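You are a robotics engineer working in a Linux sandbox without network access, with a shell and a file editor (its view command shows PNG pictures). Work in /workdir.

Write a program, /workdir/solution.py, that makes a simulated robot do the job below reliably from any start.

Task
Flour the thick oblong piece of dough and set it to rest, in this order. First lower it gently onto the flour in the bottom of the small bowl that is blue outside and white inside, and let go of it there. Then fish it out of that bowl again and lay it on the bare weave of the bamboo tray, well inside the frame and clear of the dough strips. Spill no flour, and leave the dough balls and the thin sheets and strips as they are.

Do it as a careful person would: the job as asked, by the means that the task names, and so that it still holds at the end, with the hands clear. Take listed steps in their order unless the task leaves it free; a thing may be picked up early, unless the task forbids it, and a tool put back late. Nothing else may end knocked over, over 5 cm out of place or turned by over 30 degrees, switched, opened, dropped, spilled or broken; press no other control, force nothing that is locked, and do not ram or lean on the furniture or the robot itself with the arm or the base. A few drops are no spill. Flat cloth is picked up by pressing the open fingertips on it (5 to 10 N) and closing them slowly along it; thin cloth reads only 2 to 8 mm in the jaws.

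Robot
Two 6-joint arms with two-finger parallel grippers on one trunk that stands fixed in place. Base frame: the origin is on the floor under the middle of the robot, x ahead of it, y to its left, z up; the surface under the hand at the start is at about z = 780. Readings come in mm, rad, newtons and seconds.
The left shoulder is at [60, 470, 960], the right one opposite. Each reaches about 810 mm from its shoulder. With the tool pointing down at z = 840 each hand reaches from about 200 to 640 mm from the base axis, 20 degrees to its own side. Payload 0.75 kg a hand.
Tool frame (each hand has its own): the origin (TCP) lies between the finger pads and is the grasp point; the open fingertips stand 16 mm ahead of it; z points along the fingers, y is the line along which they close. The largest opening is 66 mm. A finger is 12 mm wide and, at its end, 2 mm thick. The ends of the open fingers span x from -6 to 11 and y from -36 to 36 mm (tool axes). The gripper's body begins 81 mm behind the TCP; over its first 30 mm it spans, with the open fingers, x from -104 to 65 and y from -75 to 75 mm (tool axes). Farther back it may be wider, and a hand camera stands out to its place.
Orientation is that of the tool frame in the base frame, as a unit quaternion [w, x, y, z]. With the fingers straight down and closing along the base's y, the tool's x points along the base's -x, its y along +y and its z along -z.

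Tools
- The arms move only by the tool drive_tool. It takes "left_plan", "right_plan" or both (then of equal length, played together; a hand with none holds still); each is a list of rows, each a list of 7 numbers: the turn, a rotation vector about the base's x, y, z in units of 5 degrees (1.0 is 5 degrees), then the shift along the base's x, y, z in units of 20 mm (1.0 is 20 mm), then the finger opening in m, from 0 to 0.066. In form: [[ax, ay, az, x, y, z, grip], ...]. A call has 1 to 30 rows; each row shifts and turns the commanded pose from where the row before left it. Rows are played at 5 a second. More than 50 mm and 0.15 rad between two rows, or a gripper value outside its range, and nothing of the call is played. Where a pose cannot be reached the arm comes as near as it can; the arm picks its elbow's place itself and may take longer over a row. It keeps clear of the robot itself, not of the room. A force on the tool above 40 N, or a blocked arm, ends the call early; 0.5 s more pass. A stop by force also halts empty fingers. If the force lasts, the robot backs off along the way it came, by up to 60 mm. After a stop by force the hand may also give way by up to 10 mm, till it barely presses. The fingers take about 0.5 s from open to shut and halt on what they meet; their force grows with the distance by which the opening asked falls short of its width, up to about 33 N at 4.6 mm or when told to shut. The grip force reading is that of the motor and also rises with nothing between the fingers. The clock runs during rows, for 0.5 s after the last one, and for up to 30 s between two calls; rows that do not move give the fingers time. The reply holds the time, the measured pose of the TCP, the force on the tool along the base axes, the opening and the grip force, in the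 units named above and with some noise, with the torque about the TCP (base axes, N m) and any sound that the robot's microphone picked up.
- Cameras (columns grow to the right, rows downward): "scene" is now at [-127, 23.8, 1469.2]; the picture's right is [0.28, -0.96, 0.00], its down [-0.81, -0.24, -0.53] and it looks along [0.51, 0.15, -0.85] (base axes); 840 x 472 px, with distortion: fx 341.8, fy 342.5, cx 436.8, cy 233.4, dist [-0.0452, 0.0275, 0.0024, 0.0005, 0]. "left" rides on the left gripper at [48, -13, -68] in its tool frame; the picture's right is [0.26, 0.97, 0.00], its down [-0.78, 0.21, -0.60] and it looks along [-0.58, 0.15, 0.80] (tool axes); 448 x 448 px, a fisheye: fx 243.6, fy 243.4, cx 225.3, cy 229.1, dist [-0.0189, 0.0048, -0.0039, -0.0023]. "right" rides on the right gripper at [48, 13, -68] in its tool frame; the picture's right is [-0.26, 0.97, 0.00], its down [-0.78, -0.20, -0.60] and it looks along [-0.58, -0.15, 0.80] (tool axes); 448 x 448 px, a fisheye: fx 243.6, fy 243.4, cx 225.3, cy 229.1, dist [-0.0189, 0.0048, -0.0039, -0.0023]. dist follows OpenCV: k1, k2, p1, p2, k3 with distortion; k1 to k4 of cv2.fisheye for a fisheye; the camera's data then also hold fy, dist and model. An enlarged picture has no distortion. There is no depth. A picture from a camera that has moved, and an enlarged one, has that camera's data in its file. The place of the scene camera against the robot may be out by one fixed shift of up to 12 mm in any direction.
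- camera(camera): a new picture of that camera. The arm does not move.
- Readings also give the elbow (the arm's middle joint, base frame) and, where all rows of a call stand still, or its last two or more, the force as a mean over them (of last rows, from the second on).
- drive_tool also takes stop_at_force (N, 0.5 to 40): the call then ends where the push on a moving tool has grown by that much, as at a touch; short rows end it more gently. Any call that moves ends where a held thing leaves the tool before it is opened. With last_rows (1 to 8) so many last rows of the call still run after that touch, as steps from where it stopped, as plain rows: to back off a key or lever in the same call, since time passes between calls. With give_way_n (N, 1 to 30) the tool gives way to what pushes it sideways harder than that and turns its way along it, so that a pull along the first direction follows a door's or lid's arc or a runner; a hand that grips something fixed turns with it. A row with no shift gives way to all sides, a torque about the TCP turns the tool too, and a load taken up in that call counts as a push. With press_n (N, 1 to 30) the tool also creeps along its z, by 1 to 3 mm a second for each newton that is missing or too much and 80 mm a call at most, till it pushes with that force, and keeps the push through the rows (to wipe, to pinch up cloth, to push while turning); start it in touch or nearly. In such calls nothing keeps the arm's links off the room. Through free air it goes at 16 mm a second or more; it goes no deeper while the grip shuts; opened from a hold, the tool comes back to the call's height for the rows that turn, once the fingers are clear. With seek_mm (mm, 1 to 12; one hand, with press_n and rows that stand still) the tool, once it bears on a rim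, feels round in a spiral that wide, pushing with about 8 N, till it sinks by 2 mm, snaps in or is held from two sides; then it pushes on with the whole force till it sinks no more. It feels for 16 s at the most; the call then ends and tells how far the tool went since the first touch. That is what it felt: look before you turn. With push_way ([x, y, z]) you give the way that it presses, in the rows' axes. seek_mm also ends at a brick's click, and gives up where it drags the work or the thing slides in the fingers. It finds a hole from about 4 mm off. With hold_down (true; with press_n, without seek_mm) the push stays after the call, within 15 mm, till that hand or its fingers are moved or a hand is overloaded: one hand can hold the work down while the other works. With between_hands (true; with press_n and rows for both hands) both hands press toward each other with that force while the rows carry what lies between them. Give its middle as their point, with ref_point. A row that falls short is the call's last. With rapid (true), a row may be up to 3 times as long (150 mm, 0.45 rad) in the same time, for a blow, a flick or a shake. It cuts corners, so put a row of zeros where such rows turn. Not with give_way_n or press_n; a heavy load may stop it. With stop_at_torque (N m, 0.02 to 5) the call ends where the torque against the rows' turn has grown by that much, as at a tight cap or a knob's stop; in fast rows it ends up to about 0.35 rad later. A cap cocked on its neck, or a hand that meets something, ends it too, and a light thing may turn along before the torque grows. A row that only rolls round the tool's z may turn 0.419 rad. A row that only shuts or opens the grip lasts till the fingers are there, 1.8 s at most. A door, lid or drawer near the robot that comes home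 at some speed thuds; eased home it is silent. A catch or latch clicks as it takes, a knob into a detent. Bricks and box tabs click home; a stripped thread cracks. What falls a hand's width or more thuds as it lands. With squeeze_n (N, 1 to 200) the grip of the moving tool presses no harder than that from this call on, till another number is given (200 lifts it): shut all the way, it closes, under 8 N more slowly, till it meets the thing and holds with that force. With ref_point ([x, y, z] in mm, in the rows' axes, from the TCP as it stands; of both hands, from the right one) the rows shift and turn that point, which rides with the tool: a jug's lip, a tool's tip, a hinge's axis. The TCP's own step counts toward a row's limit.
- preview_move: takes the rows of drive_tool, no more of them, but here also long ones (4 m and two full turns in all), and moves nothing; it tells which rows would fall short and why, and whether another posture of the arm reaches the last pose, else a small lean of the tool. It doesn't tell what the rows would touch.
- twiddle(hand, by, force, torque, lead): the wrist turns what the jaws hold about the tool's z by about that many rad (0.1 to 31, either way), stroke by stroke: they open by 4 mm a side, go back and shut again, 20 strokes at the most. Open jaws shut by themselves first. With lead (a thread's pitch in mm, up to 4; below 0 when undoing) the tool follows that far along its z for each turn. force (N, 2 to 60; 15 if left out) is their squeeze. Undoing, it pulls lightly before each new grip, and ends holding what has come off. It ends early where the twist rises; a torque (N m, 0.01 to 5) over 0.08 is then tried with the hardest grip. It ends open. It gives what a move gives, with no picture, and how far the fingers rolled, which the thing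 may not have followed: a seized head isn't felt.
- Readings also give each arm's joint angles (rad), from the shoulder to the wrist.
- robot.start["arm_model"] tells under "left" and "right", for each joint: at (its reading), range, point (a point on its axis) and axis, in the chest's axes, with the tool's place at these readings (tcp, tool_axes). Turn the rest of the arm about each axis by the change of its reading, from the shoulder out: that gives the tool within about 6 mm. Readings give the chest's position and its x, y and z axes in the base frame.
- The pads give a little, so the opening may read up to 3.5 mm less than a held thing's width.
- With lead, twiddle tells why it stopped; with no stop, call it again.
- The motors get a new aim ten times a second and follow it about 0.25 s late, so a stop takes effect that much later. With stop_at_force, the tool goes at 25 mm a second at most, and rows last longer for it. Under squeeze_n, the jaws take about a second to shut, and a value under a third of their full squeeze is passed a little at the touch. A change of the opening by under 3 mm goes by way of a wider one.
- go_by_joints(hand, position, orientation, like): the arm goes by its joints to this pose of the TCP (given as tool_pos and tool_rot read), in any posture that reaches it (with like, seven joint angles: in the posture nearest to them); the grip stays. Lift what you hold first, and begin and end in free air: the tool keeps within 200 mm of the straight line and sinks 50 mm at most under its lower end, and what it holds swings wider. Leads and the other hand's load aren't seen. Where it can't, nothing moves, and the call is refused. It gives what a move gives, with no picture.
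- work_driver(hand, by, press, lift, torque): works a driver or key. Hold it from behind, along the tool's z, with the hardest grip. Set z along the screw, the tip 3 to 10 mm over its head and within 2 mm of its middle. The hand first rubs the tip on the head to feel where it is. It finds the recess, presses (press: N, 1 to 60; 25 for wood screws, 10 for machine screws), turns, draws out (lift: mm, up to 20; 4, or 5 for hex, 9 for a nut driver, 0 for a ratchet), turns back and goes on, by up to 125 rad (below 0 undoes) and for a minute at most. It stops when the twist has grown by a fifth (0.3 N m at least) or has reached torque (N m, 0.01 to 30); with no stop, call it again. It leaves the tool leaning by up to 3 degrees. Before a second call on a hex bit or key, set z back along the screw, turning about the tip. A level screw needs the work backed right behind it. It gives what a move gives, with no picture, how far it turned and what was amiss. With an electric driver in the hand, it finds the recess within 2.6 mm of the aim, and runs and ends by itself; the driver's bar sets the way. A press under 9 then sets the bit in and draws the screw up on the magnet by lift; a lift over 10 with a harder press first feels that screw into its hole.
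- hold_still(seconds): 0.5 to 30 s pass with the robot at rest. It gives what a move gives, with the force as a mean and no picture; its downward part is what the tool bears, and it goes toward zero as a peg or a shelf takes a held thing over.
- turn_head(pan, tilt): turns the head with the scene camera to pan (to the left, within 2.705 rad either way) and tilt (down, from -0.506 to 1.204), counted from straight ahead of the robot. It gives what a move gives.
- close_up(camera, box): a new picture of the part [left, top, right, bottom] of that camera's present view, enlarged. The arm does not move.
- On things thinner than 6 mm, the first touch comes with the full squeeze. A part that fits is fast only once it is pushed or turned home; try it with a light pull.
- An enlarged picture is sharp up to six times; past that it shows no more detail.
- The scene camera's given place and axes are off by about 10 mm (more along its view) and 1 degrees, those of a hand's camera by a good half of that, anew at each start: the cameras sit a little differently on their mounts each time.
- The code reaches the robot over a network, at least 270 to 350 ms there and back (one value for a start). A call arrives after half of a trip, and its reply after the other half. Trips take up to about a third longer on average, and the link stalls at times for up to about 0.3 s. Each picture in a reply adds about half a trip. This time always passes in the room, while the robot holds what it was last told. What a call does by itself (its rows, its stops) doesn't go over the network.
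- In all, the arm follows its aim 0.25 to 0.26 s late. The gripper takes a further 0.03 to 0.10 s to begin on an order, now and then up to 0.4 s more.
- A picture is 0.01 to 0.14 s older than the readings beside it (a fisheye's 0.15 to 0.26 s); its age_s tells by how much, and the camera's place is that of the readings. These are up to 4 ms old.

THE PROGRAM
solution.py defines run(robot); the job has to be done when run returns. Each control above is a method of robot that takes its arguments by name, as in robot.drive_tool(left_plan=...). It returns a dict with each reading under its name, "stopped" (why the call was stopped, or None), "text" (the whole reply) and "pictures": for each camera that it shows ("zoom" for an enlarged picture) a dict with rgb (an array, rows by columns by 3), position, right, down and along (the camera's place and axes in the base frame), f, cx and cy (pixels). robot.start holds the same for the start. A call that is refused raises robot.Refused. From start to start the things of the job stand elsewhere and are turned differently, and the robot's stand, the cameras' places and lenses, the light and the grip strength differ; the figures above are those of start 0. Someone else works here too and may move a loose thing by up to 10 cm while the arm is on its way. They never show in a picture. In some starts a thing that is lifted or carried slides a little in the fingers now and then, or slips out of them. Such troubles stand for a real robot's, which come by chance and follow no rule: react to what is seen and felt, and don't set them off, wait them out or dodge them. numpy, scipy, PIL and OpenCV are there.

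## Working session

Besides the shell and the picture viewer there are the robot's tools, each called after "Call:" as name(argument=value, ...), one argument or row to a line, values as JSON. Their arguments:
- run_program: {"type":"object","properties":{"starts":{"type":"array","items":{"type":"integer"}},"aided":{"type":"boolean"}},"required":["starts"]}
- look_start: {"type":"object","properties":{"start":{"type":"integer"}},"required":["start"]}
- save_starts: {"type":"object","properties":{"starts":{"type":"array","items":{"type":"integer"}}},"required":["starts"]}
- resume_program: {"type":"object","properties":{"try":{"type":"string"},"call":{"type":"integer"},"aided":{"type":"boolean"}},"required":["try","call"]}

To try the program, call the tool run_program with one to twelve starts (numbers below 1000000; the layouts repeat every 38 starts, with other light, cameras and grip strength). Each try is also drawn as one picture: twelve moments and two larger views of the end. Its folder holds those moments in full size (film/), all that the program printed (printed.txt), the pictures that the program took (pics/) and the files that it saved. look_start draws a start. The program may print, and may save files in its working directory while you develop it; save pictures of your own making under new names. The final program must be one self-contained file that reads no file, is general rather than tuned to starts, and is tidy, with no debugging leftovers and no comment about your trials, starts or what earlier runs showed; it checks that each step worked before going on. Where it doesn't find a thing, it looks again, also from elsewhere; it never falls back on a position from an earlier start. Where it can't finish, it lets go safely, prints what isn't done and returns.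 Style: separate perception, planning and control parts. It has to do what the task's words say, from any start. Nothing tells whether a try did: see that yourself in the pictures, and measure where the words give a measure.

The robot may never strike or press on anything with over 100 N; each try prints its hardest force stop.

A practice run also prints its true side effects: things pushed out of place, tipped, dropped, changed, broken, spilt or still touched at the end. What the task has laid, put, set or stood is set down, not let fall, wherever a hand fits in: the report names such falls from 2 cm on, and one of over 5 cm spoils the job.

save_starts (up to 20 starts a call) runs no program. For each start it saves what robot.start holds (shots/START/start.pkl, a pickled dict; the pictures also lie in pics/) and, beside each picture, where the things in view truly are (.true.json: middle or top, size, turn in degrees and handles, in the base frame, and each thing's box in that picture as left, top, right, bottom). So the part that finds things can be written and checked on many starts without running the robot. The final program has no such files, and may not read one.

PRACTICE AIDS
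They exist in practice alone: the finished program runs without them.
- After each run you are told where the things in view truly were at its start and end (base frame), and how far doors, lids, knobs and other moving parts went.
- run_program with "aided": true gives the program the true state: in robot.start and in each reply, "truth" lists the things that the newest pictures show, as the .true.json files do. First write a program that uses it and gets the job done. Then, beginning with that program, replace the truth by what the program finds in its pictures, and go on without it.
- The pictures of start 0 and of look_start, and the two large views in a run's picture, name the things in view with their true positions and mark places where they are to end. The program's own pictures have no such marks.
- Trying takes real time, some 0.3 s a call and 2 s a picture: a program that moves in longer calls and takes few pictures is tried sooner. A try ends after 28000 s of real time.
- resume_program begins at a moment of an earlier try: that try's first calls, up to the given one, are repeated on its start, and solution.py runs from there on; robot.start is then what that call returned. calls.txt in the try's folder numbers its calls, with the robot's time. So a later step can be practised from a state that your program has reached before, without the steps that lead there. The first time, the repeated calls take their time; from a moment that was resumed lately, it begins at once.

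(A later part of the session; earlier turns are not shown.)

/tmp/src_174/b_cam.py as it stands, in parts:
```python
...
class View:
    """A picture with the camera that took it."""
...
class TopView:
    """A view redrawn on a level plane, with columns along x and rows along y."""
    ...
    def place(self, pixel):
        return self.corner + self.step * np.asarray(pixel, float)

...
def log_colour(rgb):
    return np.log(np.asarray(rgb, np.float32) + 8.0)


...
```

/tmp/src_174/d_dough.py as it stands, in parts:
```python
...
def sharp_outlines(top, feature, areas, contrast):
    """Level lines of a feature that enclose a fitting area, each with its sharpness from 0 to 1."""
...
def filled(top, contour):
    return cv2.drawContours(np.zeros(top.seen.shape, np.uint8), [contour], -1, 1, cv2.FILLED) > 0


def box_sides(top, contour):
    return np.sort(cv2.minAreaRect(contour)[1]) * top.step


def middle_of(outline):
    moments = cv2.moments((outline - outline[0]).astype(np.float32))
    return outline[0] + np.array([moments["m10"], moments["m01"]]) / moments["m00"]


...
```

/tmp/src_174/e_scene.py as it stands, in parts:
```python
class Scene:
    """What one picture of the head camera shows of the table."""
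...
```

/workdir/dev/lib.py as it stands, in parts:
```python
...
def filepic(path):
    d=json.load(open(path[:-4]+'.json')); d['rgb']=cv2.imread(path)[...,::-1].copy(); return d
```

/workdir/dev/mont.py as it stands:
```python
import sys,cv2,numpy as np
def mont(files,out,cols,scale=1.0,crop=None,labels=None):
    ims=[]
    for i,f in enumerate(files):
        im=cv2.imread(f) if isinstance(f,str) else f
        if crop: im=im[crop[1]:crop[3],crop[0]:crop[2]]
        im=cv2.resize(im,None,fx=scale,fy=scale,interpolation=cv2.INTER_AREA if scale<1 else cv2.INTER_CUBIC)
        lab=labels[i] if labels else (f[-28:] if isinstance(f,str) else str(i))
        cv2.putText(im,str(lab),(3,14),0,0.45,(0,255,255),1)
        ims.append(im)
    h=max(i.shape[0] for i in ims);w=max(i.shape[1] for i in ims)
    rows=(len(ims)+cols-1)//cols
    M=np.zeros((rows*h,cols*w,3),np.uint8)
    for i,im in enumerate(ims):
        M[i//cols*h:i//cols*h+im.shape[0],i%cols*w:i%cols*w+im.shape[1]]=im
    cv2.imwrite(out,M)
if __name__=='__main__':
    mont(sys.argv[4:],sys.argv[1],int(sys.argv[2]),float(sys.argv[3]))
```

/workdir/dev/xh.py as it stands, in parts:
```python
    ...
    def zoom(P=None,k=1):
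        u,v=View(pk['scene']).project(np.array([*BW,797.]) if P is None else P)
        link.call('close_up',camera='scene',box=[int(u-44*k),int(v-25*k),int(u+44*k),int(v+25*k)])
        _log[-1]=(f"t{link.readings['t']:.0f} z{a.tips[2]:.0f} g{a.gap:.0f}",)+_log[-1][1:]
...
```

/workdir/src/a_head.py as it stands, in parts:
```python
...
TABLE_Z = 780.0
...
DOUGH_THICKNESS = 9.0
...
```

Call:
run_program(
  starts=[1141,1142,1143,1144,1145,1146,1147,1148,1149,1150,1151,1152],
)

```text
start 1141: the program ran to its end; ended at 205 s after 111 calls; force stops 0; side effects: none; picture: runs/174_start1141/film.png
truly, at the start (base frame, mm): flattened dough piece middle [427.0, -215.0, 784.0]; cereal bowl middle [280.0, 116.0, 814.0], turned -58.0 degrees; bamboo tray middle [742.0, 454.0, 796.0], turned 89.0 degrees; floury dough bowl middle [608.0, 58.0, 827.0], turned -90.0 degrees; dough lump middle [616.0, 74.0, 827.0]; purple spatula middle [522.0, -296.0, 784.0], turned -151.0 degrees; rested dough strip middle [609.0, 483.0, 791.0], its own corners [[688.0, 466.0, 790.0], [688.0, 493.0, 791.0], [531.0, 499.0, 791.0], [530.0, 472.0, 791.0]], 100% lying open
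truly, at the end (base frame, mm): flattened dough piece middle [633.0, 374.0, 797.0]; cereal bowl middle [280.0, 116.0, 814.0], turned -58.0 degrees; bamboo tray middle [742.0, 454.0, 796.0], turned 89.0 degrees; pasta machine crank middle [503.0, -495.0, 871.0], turned to -0.0 degrees (shut 0.0, open 360.0); left wide noodle roller middle [563.0, -600.0, 887.0], turned to 0.0 degrees (shut 0.0, open 360.0); right wide noodle roller middle [562.0, -617.0, 887.0], turned to 0.0 degrees (shut 0.0, open 360.0); plain roller middle [566.0, -548.0, 880.0], turned to -0.0 degrees (shut 0.0, open 360.0); left fine noodle roller middle [561.0, -635.0, 887.0], turned to 0.0 degrees (shut 0.0, open 360.0); right fine noodle roller middle [560.0, -652.0, 887.0], turned to 0.0 degrees (shut 0.0, open 360.0); thickness dial middle [668.0, -536.0, 880.0], turned to 45.0 degrees (shut 0.0, open 270.0); rested dough strip middle [606.0, 559.0, 791.0], its own corners [[681.0, 544.0, 790.0], [681.0, 570.0, 790.0], [532.0, 573.0, 790.0], [532.0, 547.0, 790.0]], 100% lying open; rested dough strip middle [609.0, 483.0, 791.0], its own corners [[688.0, 466.0, 790.0], [688.0, 493.0, 791.0], [531.0, 499.0, 791.0], [530.0, 472.0, 791.0]], 100% lying open; rested dough strip middle [618.0, 597.0, 791.0], its own corners [[700.0, 577.0, 791.0], [701.0, 606.0, 791.0], [536.0, 615.0, 790.0], [535.0, 586.0, 791.0]], 100% lying open; rested dough strip middle [621.0, 520.0, 791.0], its own corners [[709.0, 504.0, 790.0], [709.0, 535.0, 791.0], [532.0, 536.0, 791.0], [533.0, 505.0, 791.0]], 100% lying open
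truly, parts that move: pasta machine crank turns from 0 (shut) to 360 (open) degrees: -0 at the start, -0 to -0 on the way, -0 at the end; right wide noodle roller turns from 0 (shut) to 360 (open) degrees: 0 at the start, 0 to 0 on the way, 0 at the end; plain roller turns from 0 (shut) to 360 (open) degrees: -0 at the start, -0 to -0 on the way, -0 at the end; right fine noodle roller turns from 0 (shut) to 360 (open) degrees: 0 at the start, 0 to 0 on the way, 0 at the end; thickness dial turns from 0 (shut) to 270 (open) degrees: 45 at the start, 45 to 45 on the way, 45 at the end; left wide noodle roller turns from 0 (shut) to 360 (open) degrees: 0 at the start, 0 to 0 on the way, 0 at the end; left fine noodle roller turns from 0 (shut) to 360 (open) degrees: 0 at the start, 0 to 0 on the way, 0 at the end
Done: the floured dough rests on the tray's bare weave.

start 1142: the program ran to its end; ended at 202 s after 117 calls; force stops 0; side effects: none; picture: runs/174_start1142/film.png
truly, at the start (base frame, mm): flattened dough piece middle [427.0, -265.0, 784.0]; cereal bowl middle [328.0, -4.0, 814.0], turned -60.0 degrees; bamboo tray middle [730.0, 373.0, 796.0], turned -90.0 degrees; purple spatula middle [522.0, -346.0, 784.0], turned -151.0 degrees; floury dough bowl middle [608.0, 8.0, 827.0], turned -90.0 degrees; dough lump middle [616.0, 24.0, 827.0]
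truly, at the end (base frame, mm): flattened dough piece middle [660.0, 398.0, 797.0]; cereal bowl middle [328.0, -4.0, 814.0], turned -60.0 degrees; bamboo tray middle [730.0, 373.0, 796.0], turned -90.0 degrees; pasta machine crank middle [503.0, -545.0, 871.0], turned to -0.0 degrees (shut 0.0, open 360.0); plain roller middle [566.0, -598.0, 880.0], turned to -0.0 degrees (shut 0.0, open 360.0); left wide noodle roller middle [563.0, -649.0, 887.0], turned to 0.0 degrees (shut 0.0, open 360.0); right wide noodle roller middle [562.0, -666.0, 887.0], turned to 0.0 degrees (shut 0.0, open 360.0); left fine noodle roller middle [561.0, -685.0, 887.0], turned to 0.0 degrees (shut 0.0, open 360.0); right fine noodle roller middle [560.0, -702.0, 887.0], turned to 0.0 degrees (shut 0.0, open 360.0); thickness dial middle [668.0, -586.0, 880.0], turned to 45.0 degrees (shut 0.0, open 270.0); purple spatula middle [522.0, -346.0, 784.0], turned -151.0 degrees
truly, parts that move: pasta machine crank turns from 0 (shut) to 360 (open) degrees: -0 at the start, -0 to -0 on the way, -0 at the end; plain roller turns from 0 (shut) to 360 (open) degrees: -0 at the start, -0 to -0 on the way, -0 at the end; right wide noodle roller turns from 0 (shut) to 360 (open) degrees: 0 at the start, 0 to 0 on the way, 0 at the end; left fine noodle roller turns from 0 (shut) to 360 (open) degrees: 0 at the start, 0 to 0 on the way, 0 at the end; right fine noodle roller turns from 0 (shut) to 360 (open) degrees: 0 at the start, 0 to 0 on the way, 0 at the end; left wide noodle roller turns from 0 (shut) to 360 (open) degrees: 0 at the start, 0 to 0 on the way, 0 at the end; thickness dial turns from 0 (shut) to 270 (open) degrees: 45 at the start, 45 to 45 on the way, 45 at the end
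Done: the floured dough rests on the tray's bare weave.

start 1143: the program ran to its end; ended at 268 s after 150 calls; force stops 0; side effects: none; picture: runs/174_start1143/film.png
truly, at the start (base frame, mm): flattened dough piece middle [427.0, -215.0, 784.0]; cereal bowl middle [303.0, 143.0, 814.0], turned -30.0 degrees; bamboo tray middle [680.0, 440.0, 796.0], turned -95.0 degrees; floury dough bowl middle [608.0, 58.0, 827.0], turned -90.0 degrees; dough lump middle [616.0, 74.0, 827.0]
truly, at the end (base frame, mm): flattened dough piece middle [626.0, 460.0, 798.0]; cereal bowl middle [303.0, 143.0, 814.0], turned -30.0 degrees; bamboo tray middle [680.0, 440.0, 796.0], turned -95.0 degrees; pasta machine crank middle [503.0, -495.0, 871.0], turned to -0.0 degrees (shut 0.0, open 360.0); left wide noodle roller middle [563.0, -600.0, 887.0], turned to 0.0 degrees (shut 0.0, open 360.0); right wide noodle roller middle [562.0, -617.0, 887.0], turned to 0.0 degrees (shut 0.0, open 360.0); plain roller middle [566.0, -548.0, 880.0], turned to -0.0 degrees (shut 0.0, open 360.0); left fine noodle roller middle [561.0, -635.0, 887.0], turned to 0.0 degrees (shut 0.0, open 360.0); right fine noodle roller middle [560.0, -652.0, 887.0], turned to 0.0 degrees (shut 0.0, open 360.0); thickness dial middle [668.0, -536.0, 880.0], turned to 45.0 degrees (shut 0.0, open 270.0)
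truly, parts that move: pasta machine crank turns from 0 (shut) to 360 (open) degrees: -0 at the start, -0 to -0 on the way, -0 at the end; right wide noodle roller turns from 0 (shut) to 360 (open) degrees: 0 at the start, 0 to 0 on the way, 0 at the end; plain roller turns from 0 (shut) to 360 (open) degrees: -0 at the start, -0 to -0 on the way, -0 at the end; right fine noodle roller turns from 0 (shut) to 360 (open) degrees: 0 at the start, 0 to 0 on the way, 0 at the end; thickness dial turns from 0 (shut) to 270 (open) degrees: 45 at the start, 45 to 45 on the way, 45 at the end; left wide noodle roller turns from 0 (shut) to 360 (open) degrees: 0 at the start, 0 to 0 on the way, 0 at the end; left fine noodle roller turns from 0 (shut) to 360 (open) degrees: 0 at the start, 0 to 0 on the way, 0 at the end
Done: the floured dough rests on the tray's bare weave.

start 1144: the program ran to its end; ended at 226 s after 123 calls; force stops 0; side effects: none; picture: runs/174_start1144/film.png
truly, at the start (base frame, mm): flattened dough piece middle [427.0, -215.0, 784.0]; cereal bowl middle [373.0, 93.0, 814.0], turned 154.0 degrees; bamboo tray middle [730.0, 422.0, 796.0], turned -90.0 degrees; floury dough bowl middle [608.0, 58.0, 827.0], turned -90.0 degrees; dough lump middle [616.0, 74.0, 827.0]; purple spatula middle [522.0, -296.0, 784.0], turned -151.0 degrees
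truly, at the end (base frame, mm): flattened dough piece middle [666.0, 455.0, 796.0]; cereal bowl middle [373.0, 93.0, 814.0], turned 154.0 degrees; bamboo tray middle [730.0, 422.0, 796.0], turned -90.0 degrees; pasta machine crank middle [503.0, -495.0, 871.0], turned to -0.0 degrees (shut 0.0, open 360.0); left wide noodle roller middle [563.0, -600.0, 887.0], turned to 0.0 degrees (shut 0.0, open 360.0); right wide noodle roller middle [562.0, -617.0, 887.0], turned to 0.0 degrees (shut 0.0, open 360.0); left fine noodle roller middle [561.0, -635.0, 887.0], turned to 0.0 degrees (shut 0.0, open 360.0); plain roller middle [566.0, -548.0, 880.0], turned to -0.0 degrees (shut 0.0, open 360.0); right fine noodle roller middle [560.0, -652.0, 887.0], turned to 0.0 degrees (shut 0.0, open 360.0); thickness dial middle [668.0, -536.0, 880.0], turned to 45.0 degrees (shut 0.0, open 270.0)
truly, parts that move: pasta machine crank turns from 0 (shut) to 360 (open) degrees: -0 at the start, -0 to -0 on the way, -0 at the end; right wide noodle roller turns from 0 (shut) to 360 (open) degrees: 0 at the start, 0 to 0 on the way, 0 at the end; left fine noodle roller turns from 0 (shut) to 360 (open) degrees: 0 at the start, 0 to 0 on the way, 0 at the end; plain roller turns from 0 (shut) to 360 (open) degrees: -0 at the start, -0 to -0 on the way, -0 at the end; right fine noodle roller turns from 0 (shut) to 360 (open) degrees: 0 at the start, 0 to 0 on the way, 0 at the end; thickness dial turns from 0 (shut) to 270 (open) degrees: 45 at the start, 45 to 45 on the way, 45 at the end; left wide noodle roller turns from 0 (shut) to 360 (open) degrees: 0 at the start, 0 to 0 on the way, 0 at the end
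Done: the floured dough rests on the tray's bare weave.

start 1145: the program ran to its end; ended at 200 s after 112 calls; force stops 0; side effects: none; picture: runs/174_start1145/film.png
truly, at the start (base frame, mm): flattened dough piece middle [477.0, -215.0, 784.0]; cereal bowl middle [325.0, -41.0, 814.0], turned -148.0 degrees; bamboo tray middle [775.0, 445.0, 796.0], turned 93.0 degrees; dough lump middle [666.0, 74.0, 827.0]; floury dough bowl middle [658.0, 58.0, 827.0], turned -90.0 degrees; rested dough strip middle [640.0, 464.0, 791.0], its own corners [[720.0, 453.0, 790.0], [719.0, 480.0, 791.0], [561.0, 474.0, 791.0], [562.0, 447.0, 791.0]], 100% lying open
truly, at the end (base frame, mm): flattened dough piece middle [672.0, 364.0, 795.0]; cereal bowl middle [325.0, -41.0, 814.0], turned -148.0 degrees; bamboo tray middle [775.0, 445.0, 796.0], turned 93.0 degrees; pasta machine crank middle [553.0, -495.0, 871.0], turned to -0.0 degrees (shut 0.0, open 360.0); left wide noodle roller middle [613.0, -600.0, 887.0], turned to 0.0 degrees (shut 0.0, open 360.0); right wide noodle roller middle [612.0, -617.0, 887.0], turned to 0.0 degrees (shut 0.0, open 360.0); plain roller middle [616.0, -548.0, 880.0], turned to -0.0 degrees (shut 0.0, open 360.0); left fine noodle roller middle [611.0, -635.0, 887.0], turned to 0.0 degrees (shut 0.0, open 360.0); right fine noodle roller middle [610.0, -652.0, 887.0], turned to 0.0 degrees (shut 0.0, open 360.0); rested dough strip middle [632.0, 540.0, 791.0], its own corners [[707.0, 530.0, 791.0], [705.0, 556.0, 790.0], [557.0, 548.0, 790.0], [559.0, 523.0, 790.0]], 100% lying open; rested dough strip middle [641.0, 578.0, 791.0], its own corners [[724.0, 565.0, 791.0], [723.0, 594.0, 791.0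], [558.0, 591.0, 790.0], [559.0, 562.0, 791.0]], 100% lying open
truly, parts that move: pasta machine crank turns from 0 (shut) to 360 (open) degrees: -0 at the start, -0 to -0 on the way, -0 at the end; left wide noodle roller turns from 0 (shut) to 360 (open) degrees: 0 at the start, 0 to 0 on the way, 0 at the end; right wide noodle roller turns from 0 (shut) to 360 (open) degrees: 0 at the start, 0 to 0 on the way, 0 at the end; plain roller turns from 0 (shut) to 360 (open) degrees: -0 at the start, -0 to -0 on the way, -0 at the end; left fine noodle roller turns from 0 (shut) to 360 (open) degrees: 0 at the start, 0 to 0 on the way, 0 at the end; right fine noodle roller turns from 0 (shut) to 360 (open) degrees: 0 at the start, 0 to 0 on the way, 0 at the end; thickness dial turns from 0 (shut) to 270 (open) degrees: 45 at the start, 45 to 45 on the way, 45 at the end
Done: the floured dough rests on the tray's bare weave.

start 1146: the program ran to its end; ended at 271 s after 148 calls; force stops 0; side effects: none; picture: runs/174_start1146/film.png
truly, at the start (base frame, mm): flattened dough piece middle [427.0, -215.0, 784.0]; cereal bowl middle [328.0, 155.0, 814.0], turned 115.0 degrees; bamboo tray middle [730.0, 422.0, 796.0], turned -90.0 degrees; floury dough bowl middle [608.0, 58.0, 827.0], turned -90.0 degrees; dough lump middle [616.0, 74.0, 827.0]; purple spatula middle [522.0, -296.0, 784.0], turned -151.0 degrees
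truly, at the end (base frame, mm): flattened dough piece middle [657.0, 477.0, 797.0]; cereal bowl middle [328.0, 155.0, 814.0], turned 115.0 degrees; bamboo tray middle [730.0, 422.0, 796.0], turned -90.0 degrees; pasta machine crank middle [503.0, -495.0, 871.0], turned to -0.0 degrees (shut 0.0, open 360.0); left wide noodle roller middle [563.0, -600.0, 887.0], turned to 0.0 degrees (shut 0.0, open 360.0); right wide noodle roller middle [562.0, -617.0, 887.0], turned to 0.0 degrees (shut 0.0, open 360.0); plain roller middle [566.0, -548.0, 880.0], turned to -0.0 degrees (shut 0.0, open 360.0); left fine noodle roller middle [561.0, -635.0, 887.0], turned to 0.0 degrees (shut 0.0, open 360.0); right fine noodle roller middle [560.0, -652.0, 887.0], turned to 0.0 degrees (shut 0.0, open 360.0); thickness dial middle [668.0, -536.0, 880.0], turned to 45.0 degrees (shut 0.0, open 270.0)
truly, parts that move: pasta machine crank turns from 0 (shut) to 360 (open) degrees: -0 at the start, -0 to -0 on the way, -0 at the end; right wide noodle roller turns from 0 (shut) to 360 (open) degrees: 0 at the start, 0 to 0 on the way, 0 at the end; plain roller turns from 0 (shut) to 360 (open) degrees: -0 at the start, -0 to -0 on the way, -0 at the end; right fine noodle roller turns from 0 (shut) to 360 (open) degrees: 0 at the start, 0 to 0 on the way, 0 at the end; thickness dial turns from 0 (shut) to 270 (open) degrees: 45 at the start, 45 to 45 on the way, 45 at the end; left wide noodle roller turns from 0 (shut) to 360 (open) degrees: 0 at the start, 0 to 0 on the way, 0 at the end; left fine noodle roller turns from 0 (shut) to 360 (open) degrees: 0 at the start, 0 to 0 on the way, 0 at the end
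Done: the floured dough rests on the tray's bare weave.

start 1147: the program ran to its end; ended at 210 s after 113 calls; force stops 0; side effects: none; picture: runs/174_start1147/film.png
truly, at the start (base frame, mm): flattened dough piece middle [427.0, -165.0, 784.0]; cereal bowl middle [304.0, 57.0, 814.0], turned -105.0 degrees; bamboo tray middle [730.0, 472.0, 796.0], turned -90.0 degrees; purple spatula middle [522.0, -246.0, 784.0], turned -151.0 degrees; floury dough bowl middle [608.0, 108.0, 827.0], turned -90.0 degrees; dough lump middle [616.0, 124.0, 827.0]; dough sheet middle [676.0, -235.0, 782.0]
truly, at the end (base frame, mm): flattened dough piece middle [672.0, 509.0, 796.0]; cereal bowl middle [304.0, 57.0, 814.0], turned -105.0 degrees; bamboo tray middle [730.0, 472.0, 796.0], turned -90.0 degrees; pasta machine crank middle [503.0, -445.0, 871.0], turned to -0.0 degrees (shut 0.0, open 360.0); right wide noodle roller middle [562.0, -567.0, 887.0], turned to 0.0 degrees (shut 0.0, open 360.0); left fine noodle roller middle [561.0, -585.0, 887.0], turned to 0.0 degrees (shut 0.0, open 360.0); left wide noodle roller middle [563.0, -550.0, 887.0], turned to 0.0 degrees (shut 0.0, open 360.0); right fine noodle roller middle [560.0, -602.0, 887.0], turned to 0.0 degrees (shut 0.0, open 360.0); plain roller middle [566.0, -498.0, 880.0], turned to -0.0 degrees (shut 0.0, open 360.0); thickness dial middle [668.0, -486.0, 880.0], turned to 45.0 degrees (shut 0.0, open 270.0)
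truly, parts that move: pasta machine crank turns from 0 (shut) to 360 (open) degrees: -0 at the start, -0 to -0 on the way, -0 at the end; right fine noodle roller turns from 0 (shut) to 360 (open) degrees: 0 at the start, 0 to 0 on the way, 0 at the end; thickness dial turns from 0 (shut) to 270 (open) degrees: 45 at the start, 45 to 45 on the way, 45 at the end; right wide noodle roller turns from 0 (shut) to 360 (open) degrees: 0 at the start, 0 to 0 on the way, 0 at the end; left wide noodle roller turns from 0 (shut) to 360 (open) degrees: 0 at the start, 0 to 0 on the way, 0 at the end; plain roller turns from 0 (shut) to 360 (open) degrees: -0 at the start, -0 to -0 on the way, -0 at the end; left fine noodle roller turns from 0 (shut) to 360 (open) degrees: 0 at the start, 0 to 0 on the way, 0 at the end
Done: the floured dough rests on the tray's bare weave.

start 1148: the program ran to its end; ended at 268 s after 144 calls; force stops 0; side effects: none; picture: runs/174_start1148/film.png
truly, at the start (base frame, mm): flattened dough piece middle [477.0, -215.0, 784.0]; cereal bowl middle [326.0, 125.0, 814.0], turned -133.0 degrees; bamboo tray middle [780.0, 423.0, 796.0], turned -90.0 degrees; floury dough bowl middle [658.0, 58.0, 827.0], turned -90.0 degrees; dough lump middle [666.0, 74.0, 827.0]; purple spatula middle [572.0, -296.0, 784.0], turned -151.0 degrees
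truly, at the end (base frame, mm): flattened dough piece middle [681.0, 464.0, 797.0]; cereal bowl middle [326.0, 125.0, 814.0], turned -133.0 degrees; bamboo tray middle [780.0, 423.0, 796.0], turned -90.0 degrees; pasta machine crank middle [553.0, -495.0, 871.0], turned to -0.0 degrees (shut 0.0, open 360.0); left wide noodle roller middle [613.0, -599.0, 887.0], turned to 0.0 degrees (shut 0.0, open 360.0); right wide noodle roller middle [612.0, -616.0, 887.0], turned to 0.0 degrees (shut 0.0, open 360.0); left fine noodle roller middle [611.0, -635.0, 887.0], turned to 0.0 degrees (shut 0.0, open 360.0); plain roller middle [616.0, -548.0, 880.0], turned to -0.0 degrees (shut 0.0, open 360.0); right fine noodle roller middle [610.0, -652.0, 887.0], turned to 0.0 degrees (shut 0.0, open 360.0)
truly, parts that move: pasta machine crank turns from 0 (shut) to 360 (open) degrees: -0 at the start, -0 to -0 on the way, -0 at the end; right wide noodle roller turns from 0 (shut) to 360 (open) degrees: 0 at the start, 0 to 0 on the way, 0 at the end; plain roller turns from 0 (shut) to 360 (open) degrees: -0 at the start, -0 to -0 on the way, -0 at the end; right fine noodle roller turns from 0 (shut) to 360 (open) degrees: 0 at the start, 0 to 0 on the way, 0 at the end; left wide noodle roller turns from 0 (shut) to 360 (open) degrees: 0 at the start, 0 to 0 on the way, 0 at the end; thickness dial turns from 0 (shut) to 270 (open) degrees: 45 at the start, 45 to 45 on the way, 45 at the end; left fine noodle roller turns from 0 (shut) to 360 (open) degrees: 0 at the start, 0 to 0 on the way, 0 at the end
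Done: the floured dough rests on the tray's bare weave.

start 1149: the program ran to its end; ended at 90 s after 68 calls; force stops 0; side effects: none; picture: runs/174_start1149/film.png
truly, at the start (base frame, mm): flattened dough piece middle [427.0, -265.0, 784.0]; cereal bowl middle [322.0, 58.0, 814.0], turned -89.0 degrees; bamboo tray middle [730.0, 373.0, 796.0], turned -90.0 degrees; dough lump middle [616.0, 24.0, 827.0]; floury dough bowl middle [608.0, 8.0, 827.0], turned -90.0 degrees
truly, at the end (base frame, mm): flattened dough piece middle [427.0, -265.0, 784.0]; cereal bowl middle [322.0, 58.0, 814.0], turned -89.0 degrees; bamboo tray middle [730.0, 373.0, 796.0], turned -90.0 degrees; pasta machine crank middle [503.0, -545.0, 871.0], turned to -0.0 degrees (shut 0.0, open 360.0); plain roller middle [566.0, -598.0, 880.0], turned to -0.0 degrees (shut 0.0, open 360.0); left wide noodle roller middle [563.0, -649.0, 887.0], turned to 0.0 degrees (shut 0.0, open 360.0); right wide noodle roller middle [562.0, -666.0, 887.0], turned to 0.0 degrees (shut 0.0, open 360.0); left fine noodle roller middle [561.0, -685.0, 887.0], turned to 0.0 degrees (shut 0.0, open 360.0); right fine noodle roller middle [560.0, -702.0, 887.0], turned to 0.0 degrees (shut 0.0, open 360.0); thickness dial middle [668.0, -586.0, 880.0], turned to 45.0 degrees (shut 0.0, open 270.0); purple spatula middle [522.0, -346.0, 784.0], turned -151.0 degrees
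truly, parts that move: pasta machine crank turns from 0 (shut) to 360 (open) degrees: -0 at the start, -0 to -0 on the way, -0 at the end; plain roller turns from 0 (shut) to 360 (open) degrees: -0 at the start, -0 to -0 on the way, -0 at the end; right wide noodle roller turns from 0 (shut) to 360 (open) degrees: 0 at the start, 0 to 0 on the way, 0 at the end; left wide noodle roller turns from 0 (shut) to 360 (open) degrees: 0 at the start, 0 to 0 on the way, 0 at the end; left fine noodle roller turns from 0 (shut) to 360 (open) degrees: 0 at the start, 0 to 0 on the way, 0 at the end; right fine noodle roller turns from 0 (shut) to 360 (open) degrees: 0 at the start, 0 to 0 on the way, 0 at the end; thickness dial turns from 0 (shut) to 270 (open) degrees: 45 at the start, 45 to 45 on the way, 45 at the end
Looking again, since the dough is not in sight.
Looking again, since the dough is not in sight.
Looking again, since the dough is not in sight.
Looking again, since the dough is not in sight.
Looking again, since the dough is not in sight.
Looking again, since the dough is not in sight.
Looking again, since the dough is not in sight.
Looking again, since the dough is not in sight.
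Looking again, since the dough is not in sight.
Looking again, since the dough is not in sight.
Looking again, since the dough is not in sight.
Looking again, since the dough is not in sight.
Looking again, since the dough is not in sight.
Looking again, since the dough is not in sight.
Looking again, since the right hand does not see the dough.
Not done: the dough is neither floured nor seen to rest well inside the tray.

start 1150: the program ran to its end; ended at 202 s after 110 calls; force stops 0; side effects: none; picture: runs/174_start1150/film.png
truly, at the start (base frame, mm): flattened dough piece middle [427.0, -215.0, 784.0]; cereal bowl middle [350.0, -80.0, 814.0], turned -52.0 degrees; bamboo tray middle [730.0, 423.0, 796.0], turned -90.0 degrees; purple spatula middle [522.0, -296.0, 784.0], turned -151.0 degrees; dough lump middle [616.0, 74.0, 827.0]; floury dough bowl middle [608.0, 58.0, 827.0], turned -90.0 degrees; pasta machine crank middle [503.0, -495.0, 871.0], turned to -0.0 degrees (shut 0.0, open 360.0)
truly, at the end (base frame, mm): flattened dough piece middle [663.0, 460.0, 801.0]; cereal bowl middle [350.0, -80.0, 814.0], turned -52.0 degrees; bamboo tray middle [730.0, 423.0, 796.0], turned -90.0 degrees; pasta machine crank middle [503.0, -495.0, 871.0], turned to -0.0 degrees (shut 0.0, open 360.0); left wide noodle roller middle [563.0, -599.0, 887.0], turned to 0.0 degrees (shut 0.0, open 360.0); right wide noodle roller middle [562.0, -616.0, 887.0], turned to 0.0 degrees (shut 0.0, open 360.0); left fine noodle roller middle [561.0, -635.0, 887.0], turned to 0.0 degrees (shut 0.0, open 360.0); plain roller middle [566.0, -548.0, 880.0], turned to -0.0 degrees (shut 0.0, open 360.0); right fine noodle roller middle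 [560.0, -652.0, 887.0], turned to 0.0 degrees (shut 0.0, open 360.0); thickness dial middle [668.0, -536.0, 880.0], turned to 45.0 degrees (shut 0.0, open 270.0)
truly, parts that move: pasta machine crank turns from 0 (shut) to 360 (open) degrees: -0 at the start, -0 to -0 on the way, -0 at the end; right wide noodle roller turns from 0 (shut) to 360 (open) degrees: 0 at the start, 0 to 0 on the way, 0 at the end; left fine noodle roller turns from 0 (shut) to 360 (open) degrees: 0 at the start, 0 to 0 on the way, 0 at the end; plain roller turns from 0 (shut) to 360 (open) degrees: -0 at the start, -0 to -0 on the way, -0 at the end; right fine noodle roller turns from 0 (shut) to 360 (open) degrees: 0 at the start, 0 to 0 on the way, 0 at the end; left wide noodle roller turns from 0 (shut) to 360 (open) degrees: 0 at the start, 0 to 0 on the way, 0 at the end; thickness dial turns from 0 (shut) to 270 (open) degrees: 45 at the start, 45 to 45 on the way, 45 at the end
Done: the floured dough rests on the tray's bare weave.

start 1151: the program ran to its end; ended at 214 s after 115 calls; force stops 0; side effects: none; picture: runs/174_start1151/film.png
truly, at the start (base frame, mm): flattened dough piece middle [427.0, -265.0, 784.0]; cereal bowl middle [324.0, 48.0, 814.0], turned -136.0 degrees; bamboo tray middle [743.0, 414.0, 796.0], turned 89.0 degrees; floury dough bowl middle [608.0, 8.0, 827.0], turned -90.0 degrees; dough lump middle [616.0, 24.0, 827.0]
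truly, at the end (base frame, mm): flattened dough piece middle [628.0, 342.0, 798.0]; cereal bowl middle [324.0, 48.0, 814.0], turned -136.0 degrees; bamboo tray middle [743.0, 414.0, 796.0], turned 89.0 degrees; pasta machine crank middle [503.0, -545.0, 871.0], turned to -0.0 degrees (shut 0.0, open 360.0); plain roller middle [566.0, -598.0, 880.0], turned to -0.0 degrees (shut 0.0, open 360.0); left wide noodle roller middle [563.0, -649.0, 887.0], turned to 0.0 degrees (shut 0.0, open 360.0); right wide noodle roller middle [562.0, -666.0, 887.0], turned to 0.0 degrees (shut 0.0, open 360.0); left fine noodle roller middle [561.0, -685.0, 887.0], turned to 0.0 degrees (shut 0.0, open 360.0); right fine noodle roller middle [560.0, -702.0, 887.0], turned to 0.0 degrees (shut 0.0, open 360.0); thickness dial middle [668.0, -586.0, 880.0], turned to 45.0 degrees (shut 0.0, open 270.0); rested dough strip middle [608.0, 519.0, 791.0], its own corners [[682.0, 504.0, 790.0], [682.0, 530.0, 790.0], [533.0, 534.0, 790.0], [533.0, 508.0, 790.0]], 100% lying open; purple spatula middle [522.0, -346.0, 784.0], turned -151.0 degrees; rested dough strip middle [619.0, 557.0, 791.0], its own corners [[702.0, 537.0, 791.0], [703.0, 566.0, 791.0], [537.0, 576.0, 790.0], [536.0, 547.0, 791.0]], 100% lying open; rested dough strip middle [622.0, 481.0, 791.0], its own corners [[710.0, 465.0, 790.0], [710.0, 496.0, 791.0], [533.0, 496.0, 791.0], [534.0, 466.0, 791.0]], 100% lying open; rested dough strip middle [610.0, 443.0, 791.0], its own corners [[689.0, 426.0, 790.0], [689.0, 453.0, 791.0], [532.0, 460.0, 791.0], [531.0, 433.0, 791.0]], 100% lying open
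truly, parts that move: pasta machine crank turns from 0 (shut) to 360 (open) degrees: -0 at the start, -0 to -0 on the way, -0 at the end; plain roller turns from 0 (shut) to 360 (open) degrees: -0 at the start, -0 to -0 on the way, -0 at the end; left wide noodle roller turns from 0 (shut) to 360 (open) degrees: 0 at the start, 0 to 0 on the way, 0 at the end; right wide noodle roller turns from 0 (shut) to 360 (open) degrees: 0 at the start, 0 to 0 on the way, 0 at the end; left fine noodle roller turns from 0 (shut) to 360 (open) degrees: 0 at the start, 0 to 0 on the way, 0 at the end; right fine noodle roller turns from 0 (shut) to 360 (open) degrees: 0 at the start, 0 to 0 on the way, 0 at the end; thickness dial turns from 0 (shut) to 270 (open) degrees: 45 at the start, 45 to 45 on the way, 45 at the end
Done: the floured dough rests on the tray's bare weave.

start 1152: the program ran to its end; ended at 199 s after 111 calls; force stops 0; side effects: none; picture: runs/174_start1152/film.png
truly, at the start (base frame, mm): flattened dough piece middle [477.0, -215.0, 784.0]; cereal bowl middle [365.0, 30.0, 814.0], turned -132.0 degrees; bamboo tray middle [740.0, 459.0, 796.0], turned 95.0 degrees; purple spatula middle [572.0, -296.0, 784.0], turned -151.0 degrees; floury dough bowl middle [658.0, 58.0, 827.0], turned -90.0 degrees; dough lump middle [666.0, 74.0, 827.0]
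truly, at the end (base frame, mm): flattened dough piece middle [631.0, 367.0, 798.0]; cereal bowl middle [365.0, 30.0, 814.0], turned -132.0 degrees; bamboo tray middle [740.0, 459.0, 796.0], turned 95.0 degrees; pasta machine crank middle [553.0, -495.0, 871.0], turned to -0.0 degrees (shut 0.0, open 360.0); left wide noodle roller middle [613.0, -600.0, 887.0], turned to 0.0 degrees (shut 0.0, open 360.0); right wide noodle roller middle [612.0, -617.0, 887.0], turned to 0.0 degrees (shut 0.0, open 360.0); left fine noodle roller middle [611.0, -635.0, 887.0], turned to 0.0 degrees (shut 0.0, open 360.0); plain roller middle [616.0, -548.0, 880.0], turned to -0.0 degrees (shut 0.0, open 360.0); right fine noodle roller middle [610.0, -652.0, 887.0], turned to 0.0 degrees (shut 0.0, open 360.0); rested dough strip middle [594.0, 549.0, 791.0], its own corners [[670.0, 542.0, 790.0], [667.0, 568.0, 790.0], [519.0, 556.0, 790.0], [521.0, 530.0, 790.0]], 100% lying open; rested dough strip middle [602.0, 588.0, 791.0], its own corners [[686.0, 577.0, 791.0], [684.0, 606.0, 791.0], [518.0, 598.0, 790.0], [520.0, 569.0, 791.0]], 100% lying open; rested dough strip middle [612.0, 512.0, 791.0], its own corners [[702.0, 506.0, 790.0], [699.0, 536.0, 791.0], [523.0, 518.0, 791.0], [526.0, 488.0, 791.0]], 100% lying open; rested dough strip middle [605.0, 474.0, 791.0], its own corners [[685.0, 465.0, 790.0], [683.0, 492.0, 791.0], [525.0, 482.0, 791.0], [527.0, 455.0, 791.0]], 100% lying open
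truly, parts that move: pasta machine crank turns from 0 (shut) to 360 (open) degrees: -0 at the start, -0 to -0 on the way, -0 at the end; plain roller turns from 0 (shut) to 360 (open) degrees: -0 at the start, -0 to -0 on the way, -0 at the end; right fine noodle roller turns from 0 (shut) to 360 (open) degrees: 0 at the start, 0 to 0 on the way, 0 at the end; left wide noodle roller turns from 0 (shut) to 360 (open) degrees: 0 at the start, 0 to 0 on the way, 0 at the end; right wide noodle roller turns from 0 (shut) to 360 (open) degrees: 0 at the start, 0 to 0 on the way, 0 at the end; left fine noodle roller turns from 0 (shut) to 360 (open) degrees: 0 at the start, 0 to 0 on the way, 0 at the end; thickness dial turns from 0 (shut) to 270 (open) degrees: 45 at the start, 45 to 45 on the way, 45 at the end
Done: the floured dough rests on the tray's bare weave.
```

```bash
cd /workdir; cat src/d_dough.py src/e_scene.py; ls runs/174_start1149/pics/*.png | head -8; python -c "
import cv2,glob,numpy as np
fs=sorted(glob.glob('runs/174_start1149/pics/*zoom.png'))[:2]
ims=[cv2.imread(f) for f in fs]; print([i.shape for i in ims])
w=min(i.shape[1] for i in ims); cv2.imwrite('/tmp/m.png',np.vstack([i[:,:w] for i in ims]))"
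```

```text
# ======================================================================
# Perception: the dough, the tray and the table
# ======================================================================

Dough = namedtuple("Dough", "outline bowl")     # with the middle of the bowl that it lies in, or None

GLARE = 225.0        # colours this bright may be washed out


def warmth(rgb):
    """Redness against blue and green, weighed so that shade hardly changes it."""
    return log_colour(rgb) @ np.array([1.7, -0.7, -1.0], np.float32)


def sharp_outlines(top, feature, areas, contrast):
    """Level lines of a feature that enclose a fitting area, each with its sharpness from 0 to 1."""
    steepness = np.hypot(*np.gradient(feature))
    steepness = steepness / (steepness + contrast)
    in_sight = cv2.erode(top.seen.astype(np.uint8), disc(3), borderValue=0) > 0
    if not in_sight.any():
        return
    for level in np.linspace(*np.percentile(feature[in_sight], [1, 99.9]), 24)[1:-1]:
        mask = cv2.morphologyEx(((feature > level) & top.seen).astype(np.uint8), cv2.MORPH_OPEN, disc(2))
        for contour in cv2.findContours(mask, cv2.RETR_LIST, cv2.CHAIN_APPROX_NONE)[0]:
            if areas[0] < cv2.contourArea(contour) * top.step ** 2 < areas[1]:
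                columns, rows = contour[:, 0].T
                sharpness = np.where(in_sight[rows, columns], steepness[rows, columns], 0.3)
                yield contour, float(np.sort(sharpness)[:len(rows) * 2 // 3].mean())


def filled(top, contour):
    return cv2.drawContours(np.zeros(top.seen.shape, np.uint8), [contour], -1, 1, cv2.FILLED) > 0


def box_sides(top, contour):
    return np.sort(cv2.minAreaRect(contour)[1]) * top.step


def middle_of(outline):
    moments = cv2.moments((outline - outline[0]).astype(np.float32))
    return outline[0] + np.array([moments["m10"], moments["m01"]]) / moments["m00"]


def dough_candidates(top):
    """Scores and outlines of pale yellow patches as large as the dough, flat or pinched."""
    rgb = cv2.GaussianBlur(top.rgb, (0, 0), 1.2)
    colour = log_colour(rgb)
    yellow = np.minimum(rgb[..., 0], rgb[..., 1]) - rgb[..., 2]
    unlike_wood = colour[..., 1] - 0.75 * colour[..., 0]
    for feature, contrast in ((np.sqrt(rgb[..., 1]), 0.5), (yellow, 8.0), (unlike_wood, 0.04)):
        for contour, sharpness in sharp_outlines(top, feature, (1800, 5600), contrast):
            width, length = box_sides(top, contour)
            area = cv2.contourArea(contour) * top.step ** 2
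            if width < 38 or length > 120 or area < 0.4 * width * length:
                continue
            red, green, blue = np.median(colour[filled(top, contour)], axis=0)
            yellowish = green - blue > 0.08 and red - blue > 0.05 and green - red > -0.15 and green > np.log(60)
            if yellowish or min(red, green) > log_colour(GLARE):
                yield sharpness * min(1.0, area / 2500), top.place(contour[:, 0])


def find_dough(top, least, centres, radius):
    """The dough on open ground near one of the centres, or None if nothing scores that much."""
    found = [(score, Dough(outline, None)) for score, outline in dough_candidates(top)
             if score > least and np.linalg.norm(middle_of(outline) - centres, axis=1).min() < radius]
    return max(found, key=lambda item: item[0], default=(0.0, None))[1]


def find_dough_in_bowl(view, bowl):
    """What is yellower than the bowl's wall, or None. Parts in glaring light may be missing."""
    top = TopView(view, bowl, RIM_RADIUS, BOWL_Z, 1.0)
    at_rim = top.xy + (view.position[:2] - top.xy) * (RIM_Z - BOWL_Z) / (view.position[2] - BOWL_Z)
    inside = top.seen & (np.linalg.norm(at_rim - bowl, axis=-1) < RIM_RADIUS - 8)
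    radius = np.linalg.norm(top.xy - bowl, axis=-1)
    bottom, wall = inside & (radius < 55), inside & (radius > 55) & (radius < RIM_RADIUS - 6)
    if bottom.sum() < 2000 or wall.sum() < 300:
        return None
    feature = warmth(cv2.GaussianBlur(top.rgb, (0, 0), 1.0))
    plain, yellowest = np.percentile(feature[wall], 85), np.percentile(feature[bottom], 97)
    mask = (bottom & (feature > plain + max(0.07, 0.22 * (yellowest - plain)))).astype(np.uint8)
    mask = cv2.morphologyEx(cv2.morphologyEx(mask, cv2.MORPH_OPEN, disc(2)), cv2.MORPH_CLOSE, disc(4))
    contours = cv2.findContours(mask, cv2.RETR_EXTERNAL, cv2.CHAIN_APPROX_NONE)[0]
    contour = max(contours, key=cv2.contourArea, default=None)
    if contour is None or np.sum(mask[filled(top, contour)]) < 500 or yellowest - plain < 0.15:
        return None
    return Dough(top.place(contour[:, 0]), bowl)


def find_weave(top):
    """The outline of the tray's bare weave, which leaves out the frame and the strips, or None."""
    rgb = cv2.GaussianBlur(top.rgb, (0, 0), 2.0)
    found = []
    for contour, sharpness in sharp_outlines(top, warmth(rgb), (70000, 160000), 0.04):
        width, length = box_sides(top, contour)
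        pale = np.median(rgb[filled(top, contour), 0]) > np.median(rgb[top.seen, 0])
        if pale and 280 < width < 380 and 300 < length < 460:
            found.append((sharpness, top.place(contour[:, 0])))
    return max(found, key=lambda item: item[0], default=(0.0, None))[1]


def bare_table(top):
    """Where the dark wood of the table shows."""
    green = cv2.GaussianBlur(top.rgb[..., 1], (0, 0), 2.0)
    front = top.seen & (np.abs(top.xy - TABLE_FRONT) < (80, 300)).all(-1)
    return top.seen & (green < 1.6 * np.median(green[front]) + 8)


def lies_as_before(before, now, outline):
    """Whether the weave shows the same pattern in two views, where the arm does not hide it."""
    tops = [TopView(view, middle_of(outline), 220.0, WEAVE_Z, 2.0) for view in (before, now)]
    a, b = (ndimage.gaussian_laplace(log_colour(top.rgb[..., 0]), 1.5) for top in tops)
    ab, aa, bb = (ndimage.gaussian_filter(product, 8.0) for product in (a * b, a * a, b * b))
    inside = ndimage.binary_erosion(tops[0].mask(outline), iterations=10)
    return np.mean((ab > 0.6 * np.sqrt(aa * bb))[inside]) > 0.2


def strand_pattern(view, centre, half):
    """The weave's light and dark strands from above, without the evenly spaced holes between them."""
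    top = TopView(view, centre, half, WEAVE_Z, 2.0)
    shade = cv2.morphologyEx(cv2.GaussianBlur(log_colour(top.rgb[..., 0]), (0, 0), 0.7), cv2.MORPH_CLOSE, disc(2))
    detail = cv2.GaussianBlur(shade, (0, 0), 1.0) - cv2.GaussianBlur(shade, (0, 0), 2.0)
    return np.tanh(100 * detail) * ndimage.binary_erosion(top.seen, iterations=3)


def find_spot(view, other, place):
    """Where a view shows the spot of the weave that the other shows at the place, or None if that is unclear."""
    spot, around = strand_pattern(other, place, 110.0), strand_pattern(view, place, 180.0)
    warps = [cv2.getRotationMatrix2D((len(spot) / 2,) * 2, degrees, scale)
             for degrees in np.linspace(-6.0, 6.0, 9) for scale in np.linspace(0.9, 1.1, 11)]
    patterns = (cv2.warpAffine(spot, warp, spot.shape) for warp in warps)
    match = np.max([cv2.matchTemplate(around, pattern, cv2.TM_CCORR) for pattern in patterns], axis=0).ravel()
    places = grid(place, 70.0, 2.0)
    best = places[match.argmax()]
    return best if match.max() > 1.35 * match[np.linalg.norm(places - best, axis=1) > 12].max() else None


def depth_inside(outline, points):
    """How far each point lies inside an outline; negative outside."""
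    polygon = cv2.approxPolyDP(outline.astype(np.float32), 1.5, True)
    return np.array([cv2.pointPolygonTest(polygon, (float(x), float(y)), True) for x, y in points])


class Scene:
    """What one picture of the head camera shows of the table."""

    CENTRE = np.array([600.0, 130.0])
    HALF = np.array([480.0, 650.0])

    def __init__(self, view):
        self.view = view
        self.top = TopView(view, self.CENTRE, self.HALF, TABLE_Z + DOUGH_THICKNESS, 2.0)
        self.bowl = find_bowl(view, TABLE_FRONT, (300.0, 500.0))
        self.weave = find_weave(self.top)
        self.complete = self.bowl is not None and self.weave is not None

    def dough(self, shoulders, expected):
        """The dough, looked for wherever a hand could get to, or None."""
        in_bowl = find_dough_in_bowl(self.view, self.bowl)
        if in_bowl is not None and expected is not None and np.linalg.norm(expected - self.bowl) < 150:
            return in_bowl
        in_the_open = find_dough(self.top, 0.45, shoulders[:, :2], 750.0)
        return in_bowl if in_the_open is None else in_the_open

    def free_room(self, dough):
        """A map of the distance to things other than the table, the tray and the dough itself."""
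        free = bare_table(self.top) | (np.linalg.norm(self.top.xy - dough, axis=-1) < DOUGH_RADIUS + 10)
        return ndimage.distance_transform_edt(free) * self.top.step
runs/174_start1149/pics/000_left.png
runs/174_start1149/pics/000_right.png
runs/174_start1149/pics/000_scene.png
runs/174_start1149/pics/005_scene.png
runs/174_start1149/pics/006_zoom.png
runs/174_start1149/pics/008_scene.png
runs/174_start1149/pics/009_zoom.png
runs/174_start1149/pics/011_scene.png
[(475, 840, 3), (475, 840, 3)]
```

View /tmp/m.png

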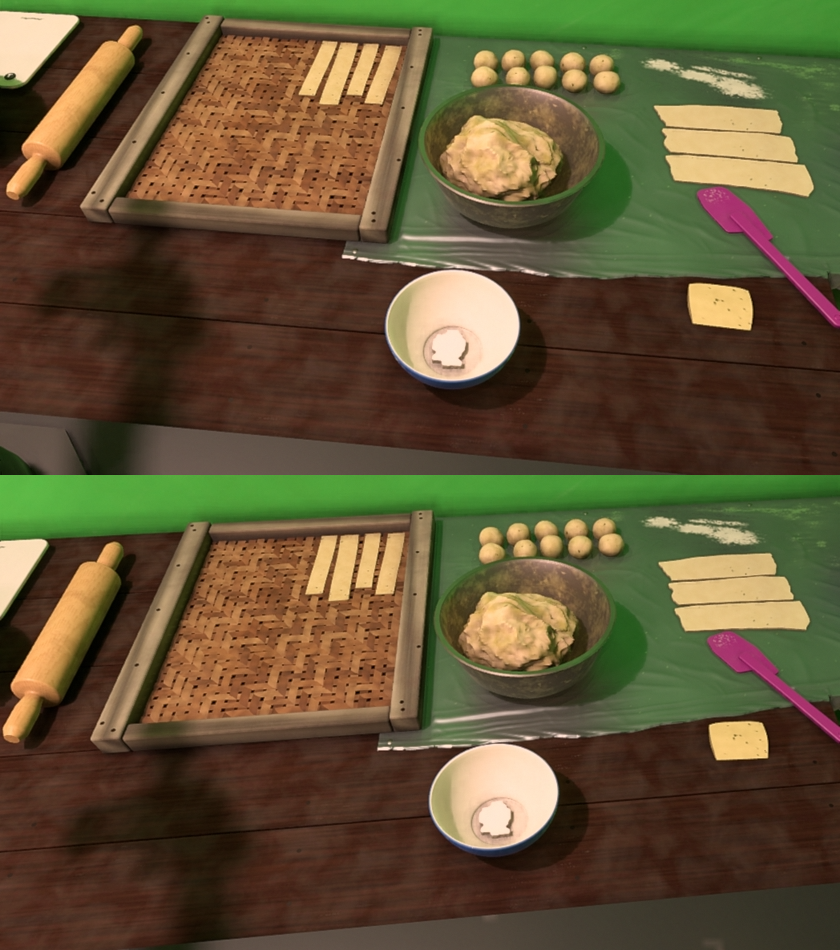

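```bash
cd /workdir/dev; nproc; grep -n "def log_colour" -A4 ../src/*.py; ls ../shots | wc -l; cat > cc.py <<'E'
from lib import *
from multiprocessing import Pool
def cands(top):
    rgb = cv2.GaussianBlur(top.rgb, (0, 0), 1.2); colour = log_colour(rgb)
    yellow = np.minimum(rgb[..., 0], rgb[..., 1]) - rgb[..., 2]; unlike_wood = colour[..., 1] - 0.75 * colour[..., 0]
    for k,(feature, contrast) in enumerate(((np.sqrt(rgb[..., 1]), 0.5), (yellow, 8.0), (unlike_wood, 0.04))):
        for contour, sharpness in sharp_outlines(top, feature, (1800, 5600), contrast):
            width, length = box_sides(top, contour); area = cv2.contourArea(contour) * top.step ** 2
            if width < 38 or length > 120 or area < 0.4 * width * length: continue
            yield [sharpness*min(1,area/2500),*middle_of(top.place(contour[:,0])),*np.median(colour[filled(top, contour)], axis=0),area,k]
def one(f):
    v=View(filepic(f)); top=TopView(v, Scene.CENTRE, Scene.HALF, TABLE_Z + DOUGH_THICKNESS, 2.0)
    return f,np.array(list(cands(top))).reshape(-1,8)
if __name__=='__main__':
    D={}
    for d in sorted(glob.glob('/workdir/runs/*_start*')):
        fs=[f for f in sorted(glob.glob(d+'/pics/*_zoom.png')) if json.load(open(f[:-4]+'.json'))['position'][2]>1200]
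        if len(fs)>3: D[d.split('start')[-1]]=[fs[0],fs[-1]]
    cv2.setNumThreads(1)
    R=Pool().map(one,[f for v in D.values() for f in v]); pickle.dump(R,open('/tmp/cc.pkl','wb'))
    best=np.array([c[c[:,0].argmax()] for f,c in R if len(c)])
    r,g,b=best[:,3:6].T
    for n,x in (('score',best[:,0]),('g-r',g-r),('g-b',g-b),('r-b',r-b),('G',np.exp(g)),('area',best[:,6])): print(n,np.percentile(x,[0,1,5,50,95,99,100]))
    for f,c in R:
        if '1149' in f: print(c[np.argsort(-c[:,0])[:2]])
E
timeout 560 python cc.py
```

```text
2
../src/b_cam.py:86:def log_colour(rgb):
../src/b_cam.py-87-    return np.log(np.asarray(rgb, np.float32) + 8.0)
../src/b_cam.py-88-
../src/b_cam.py-89-
../src/b_cam.py-90-def disc(radius):
53
score [0.44 0.59 0.64 0.75 0.83 0.84 0.84]
g-r [-0.19 -0.13 -0.08 -0.03  0.02  0.05  0.15]
g-b [-0.03  0.21  0.28  0.38  0.46  0.5   0.55]
r-b [-0.18  0.2   0.27  0.41  0.54  0.61  0.68]
G [111.55 167.27 188.11 228.76 261.2  261.93 262.31]
area [2012.   3106.04 3742.9  4649.   5179.2  5283.3  5310.  ]
[[   0.82  413.73 -252.03    5.52    5.34    4.85 4902.      0.  ]
 [   0.82  413.6  -252.31    5.53    5.34    4.85 4802.      0.  ]]
[[   0.82  413.09 -253.57    5.52    5.33    4.85 4920.      0.  ]
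 [   0.82  413.06 -253.62    5.52    5.34    4.85 4824.      0.  ]]
```

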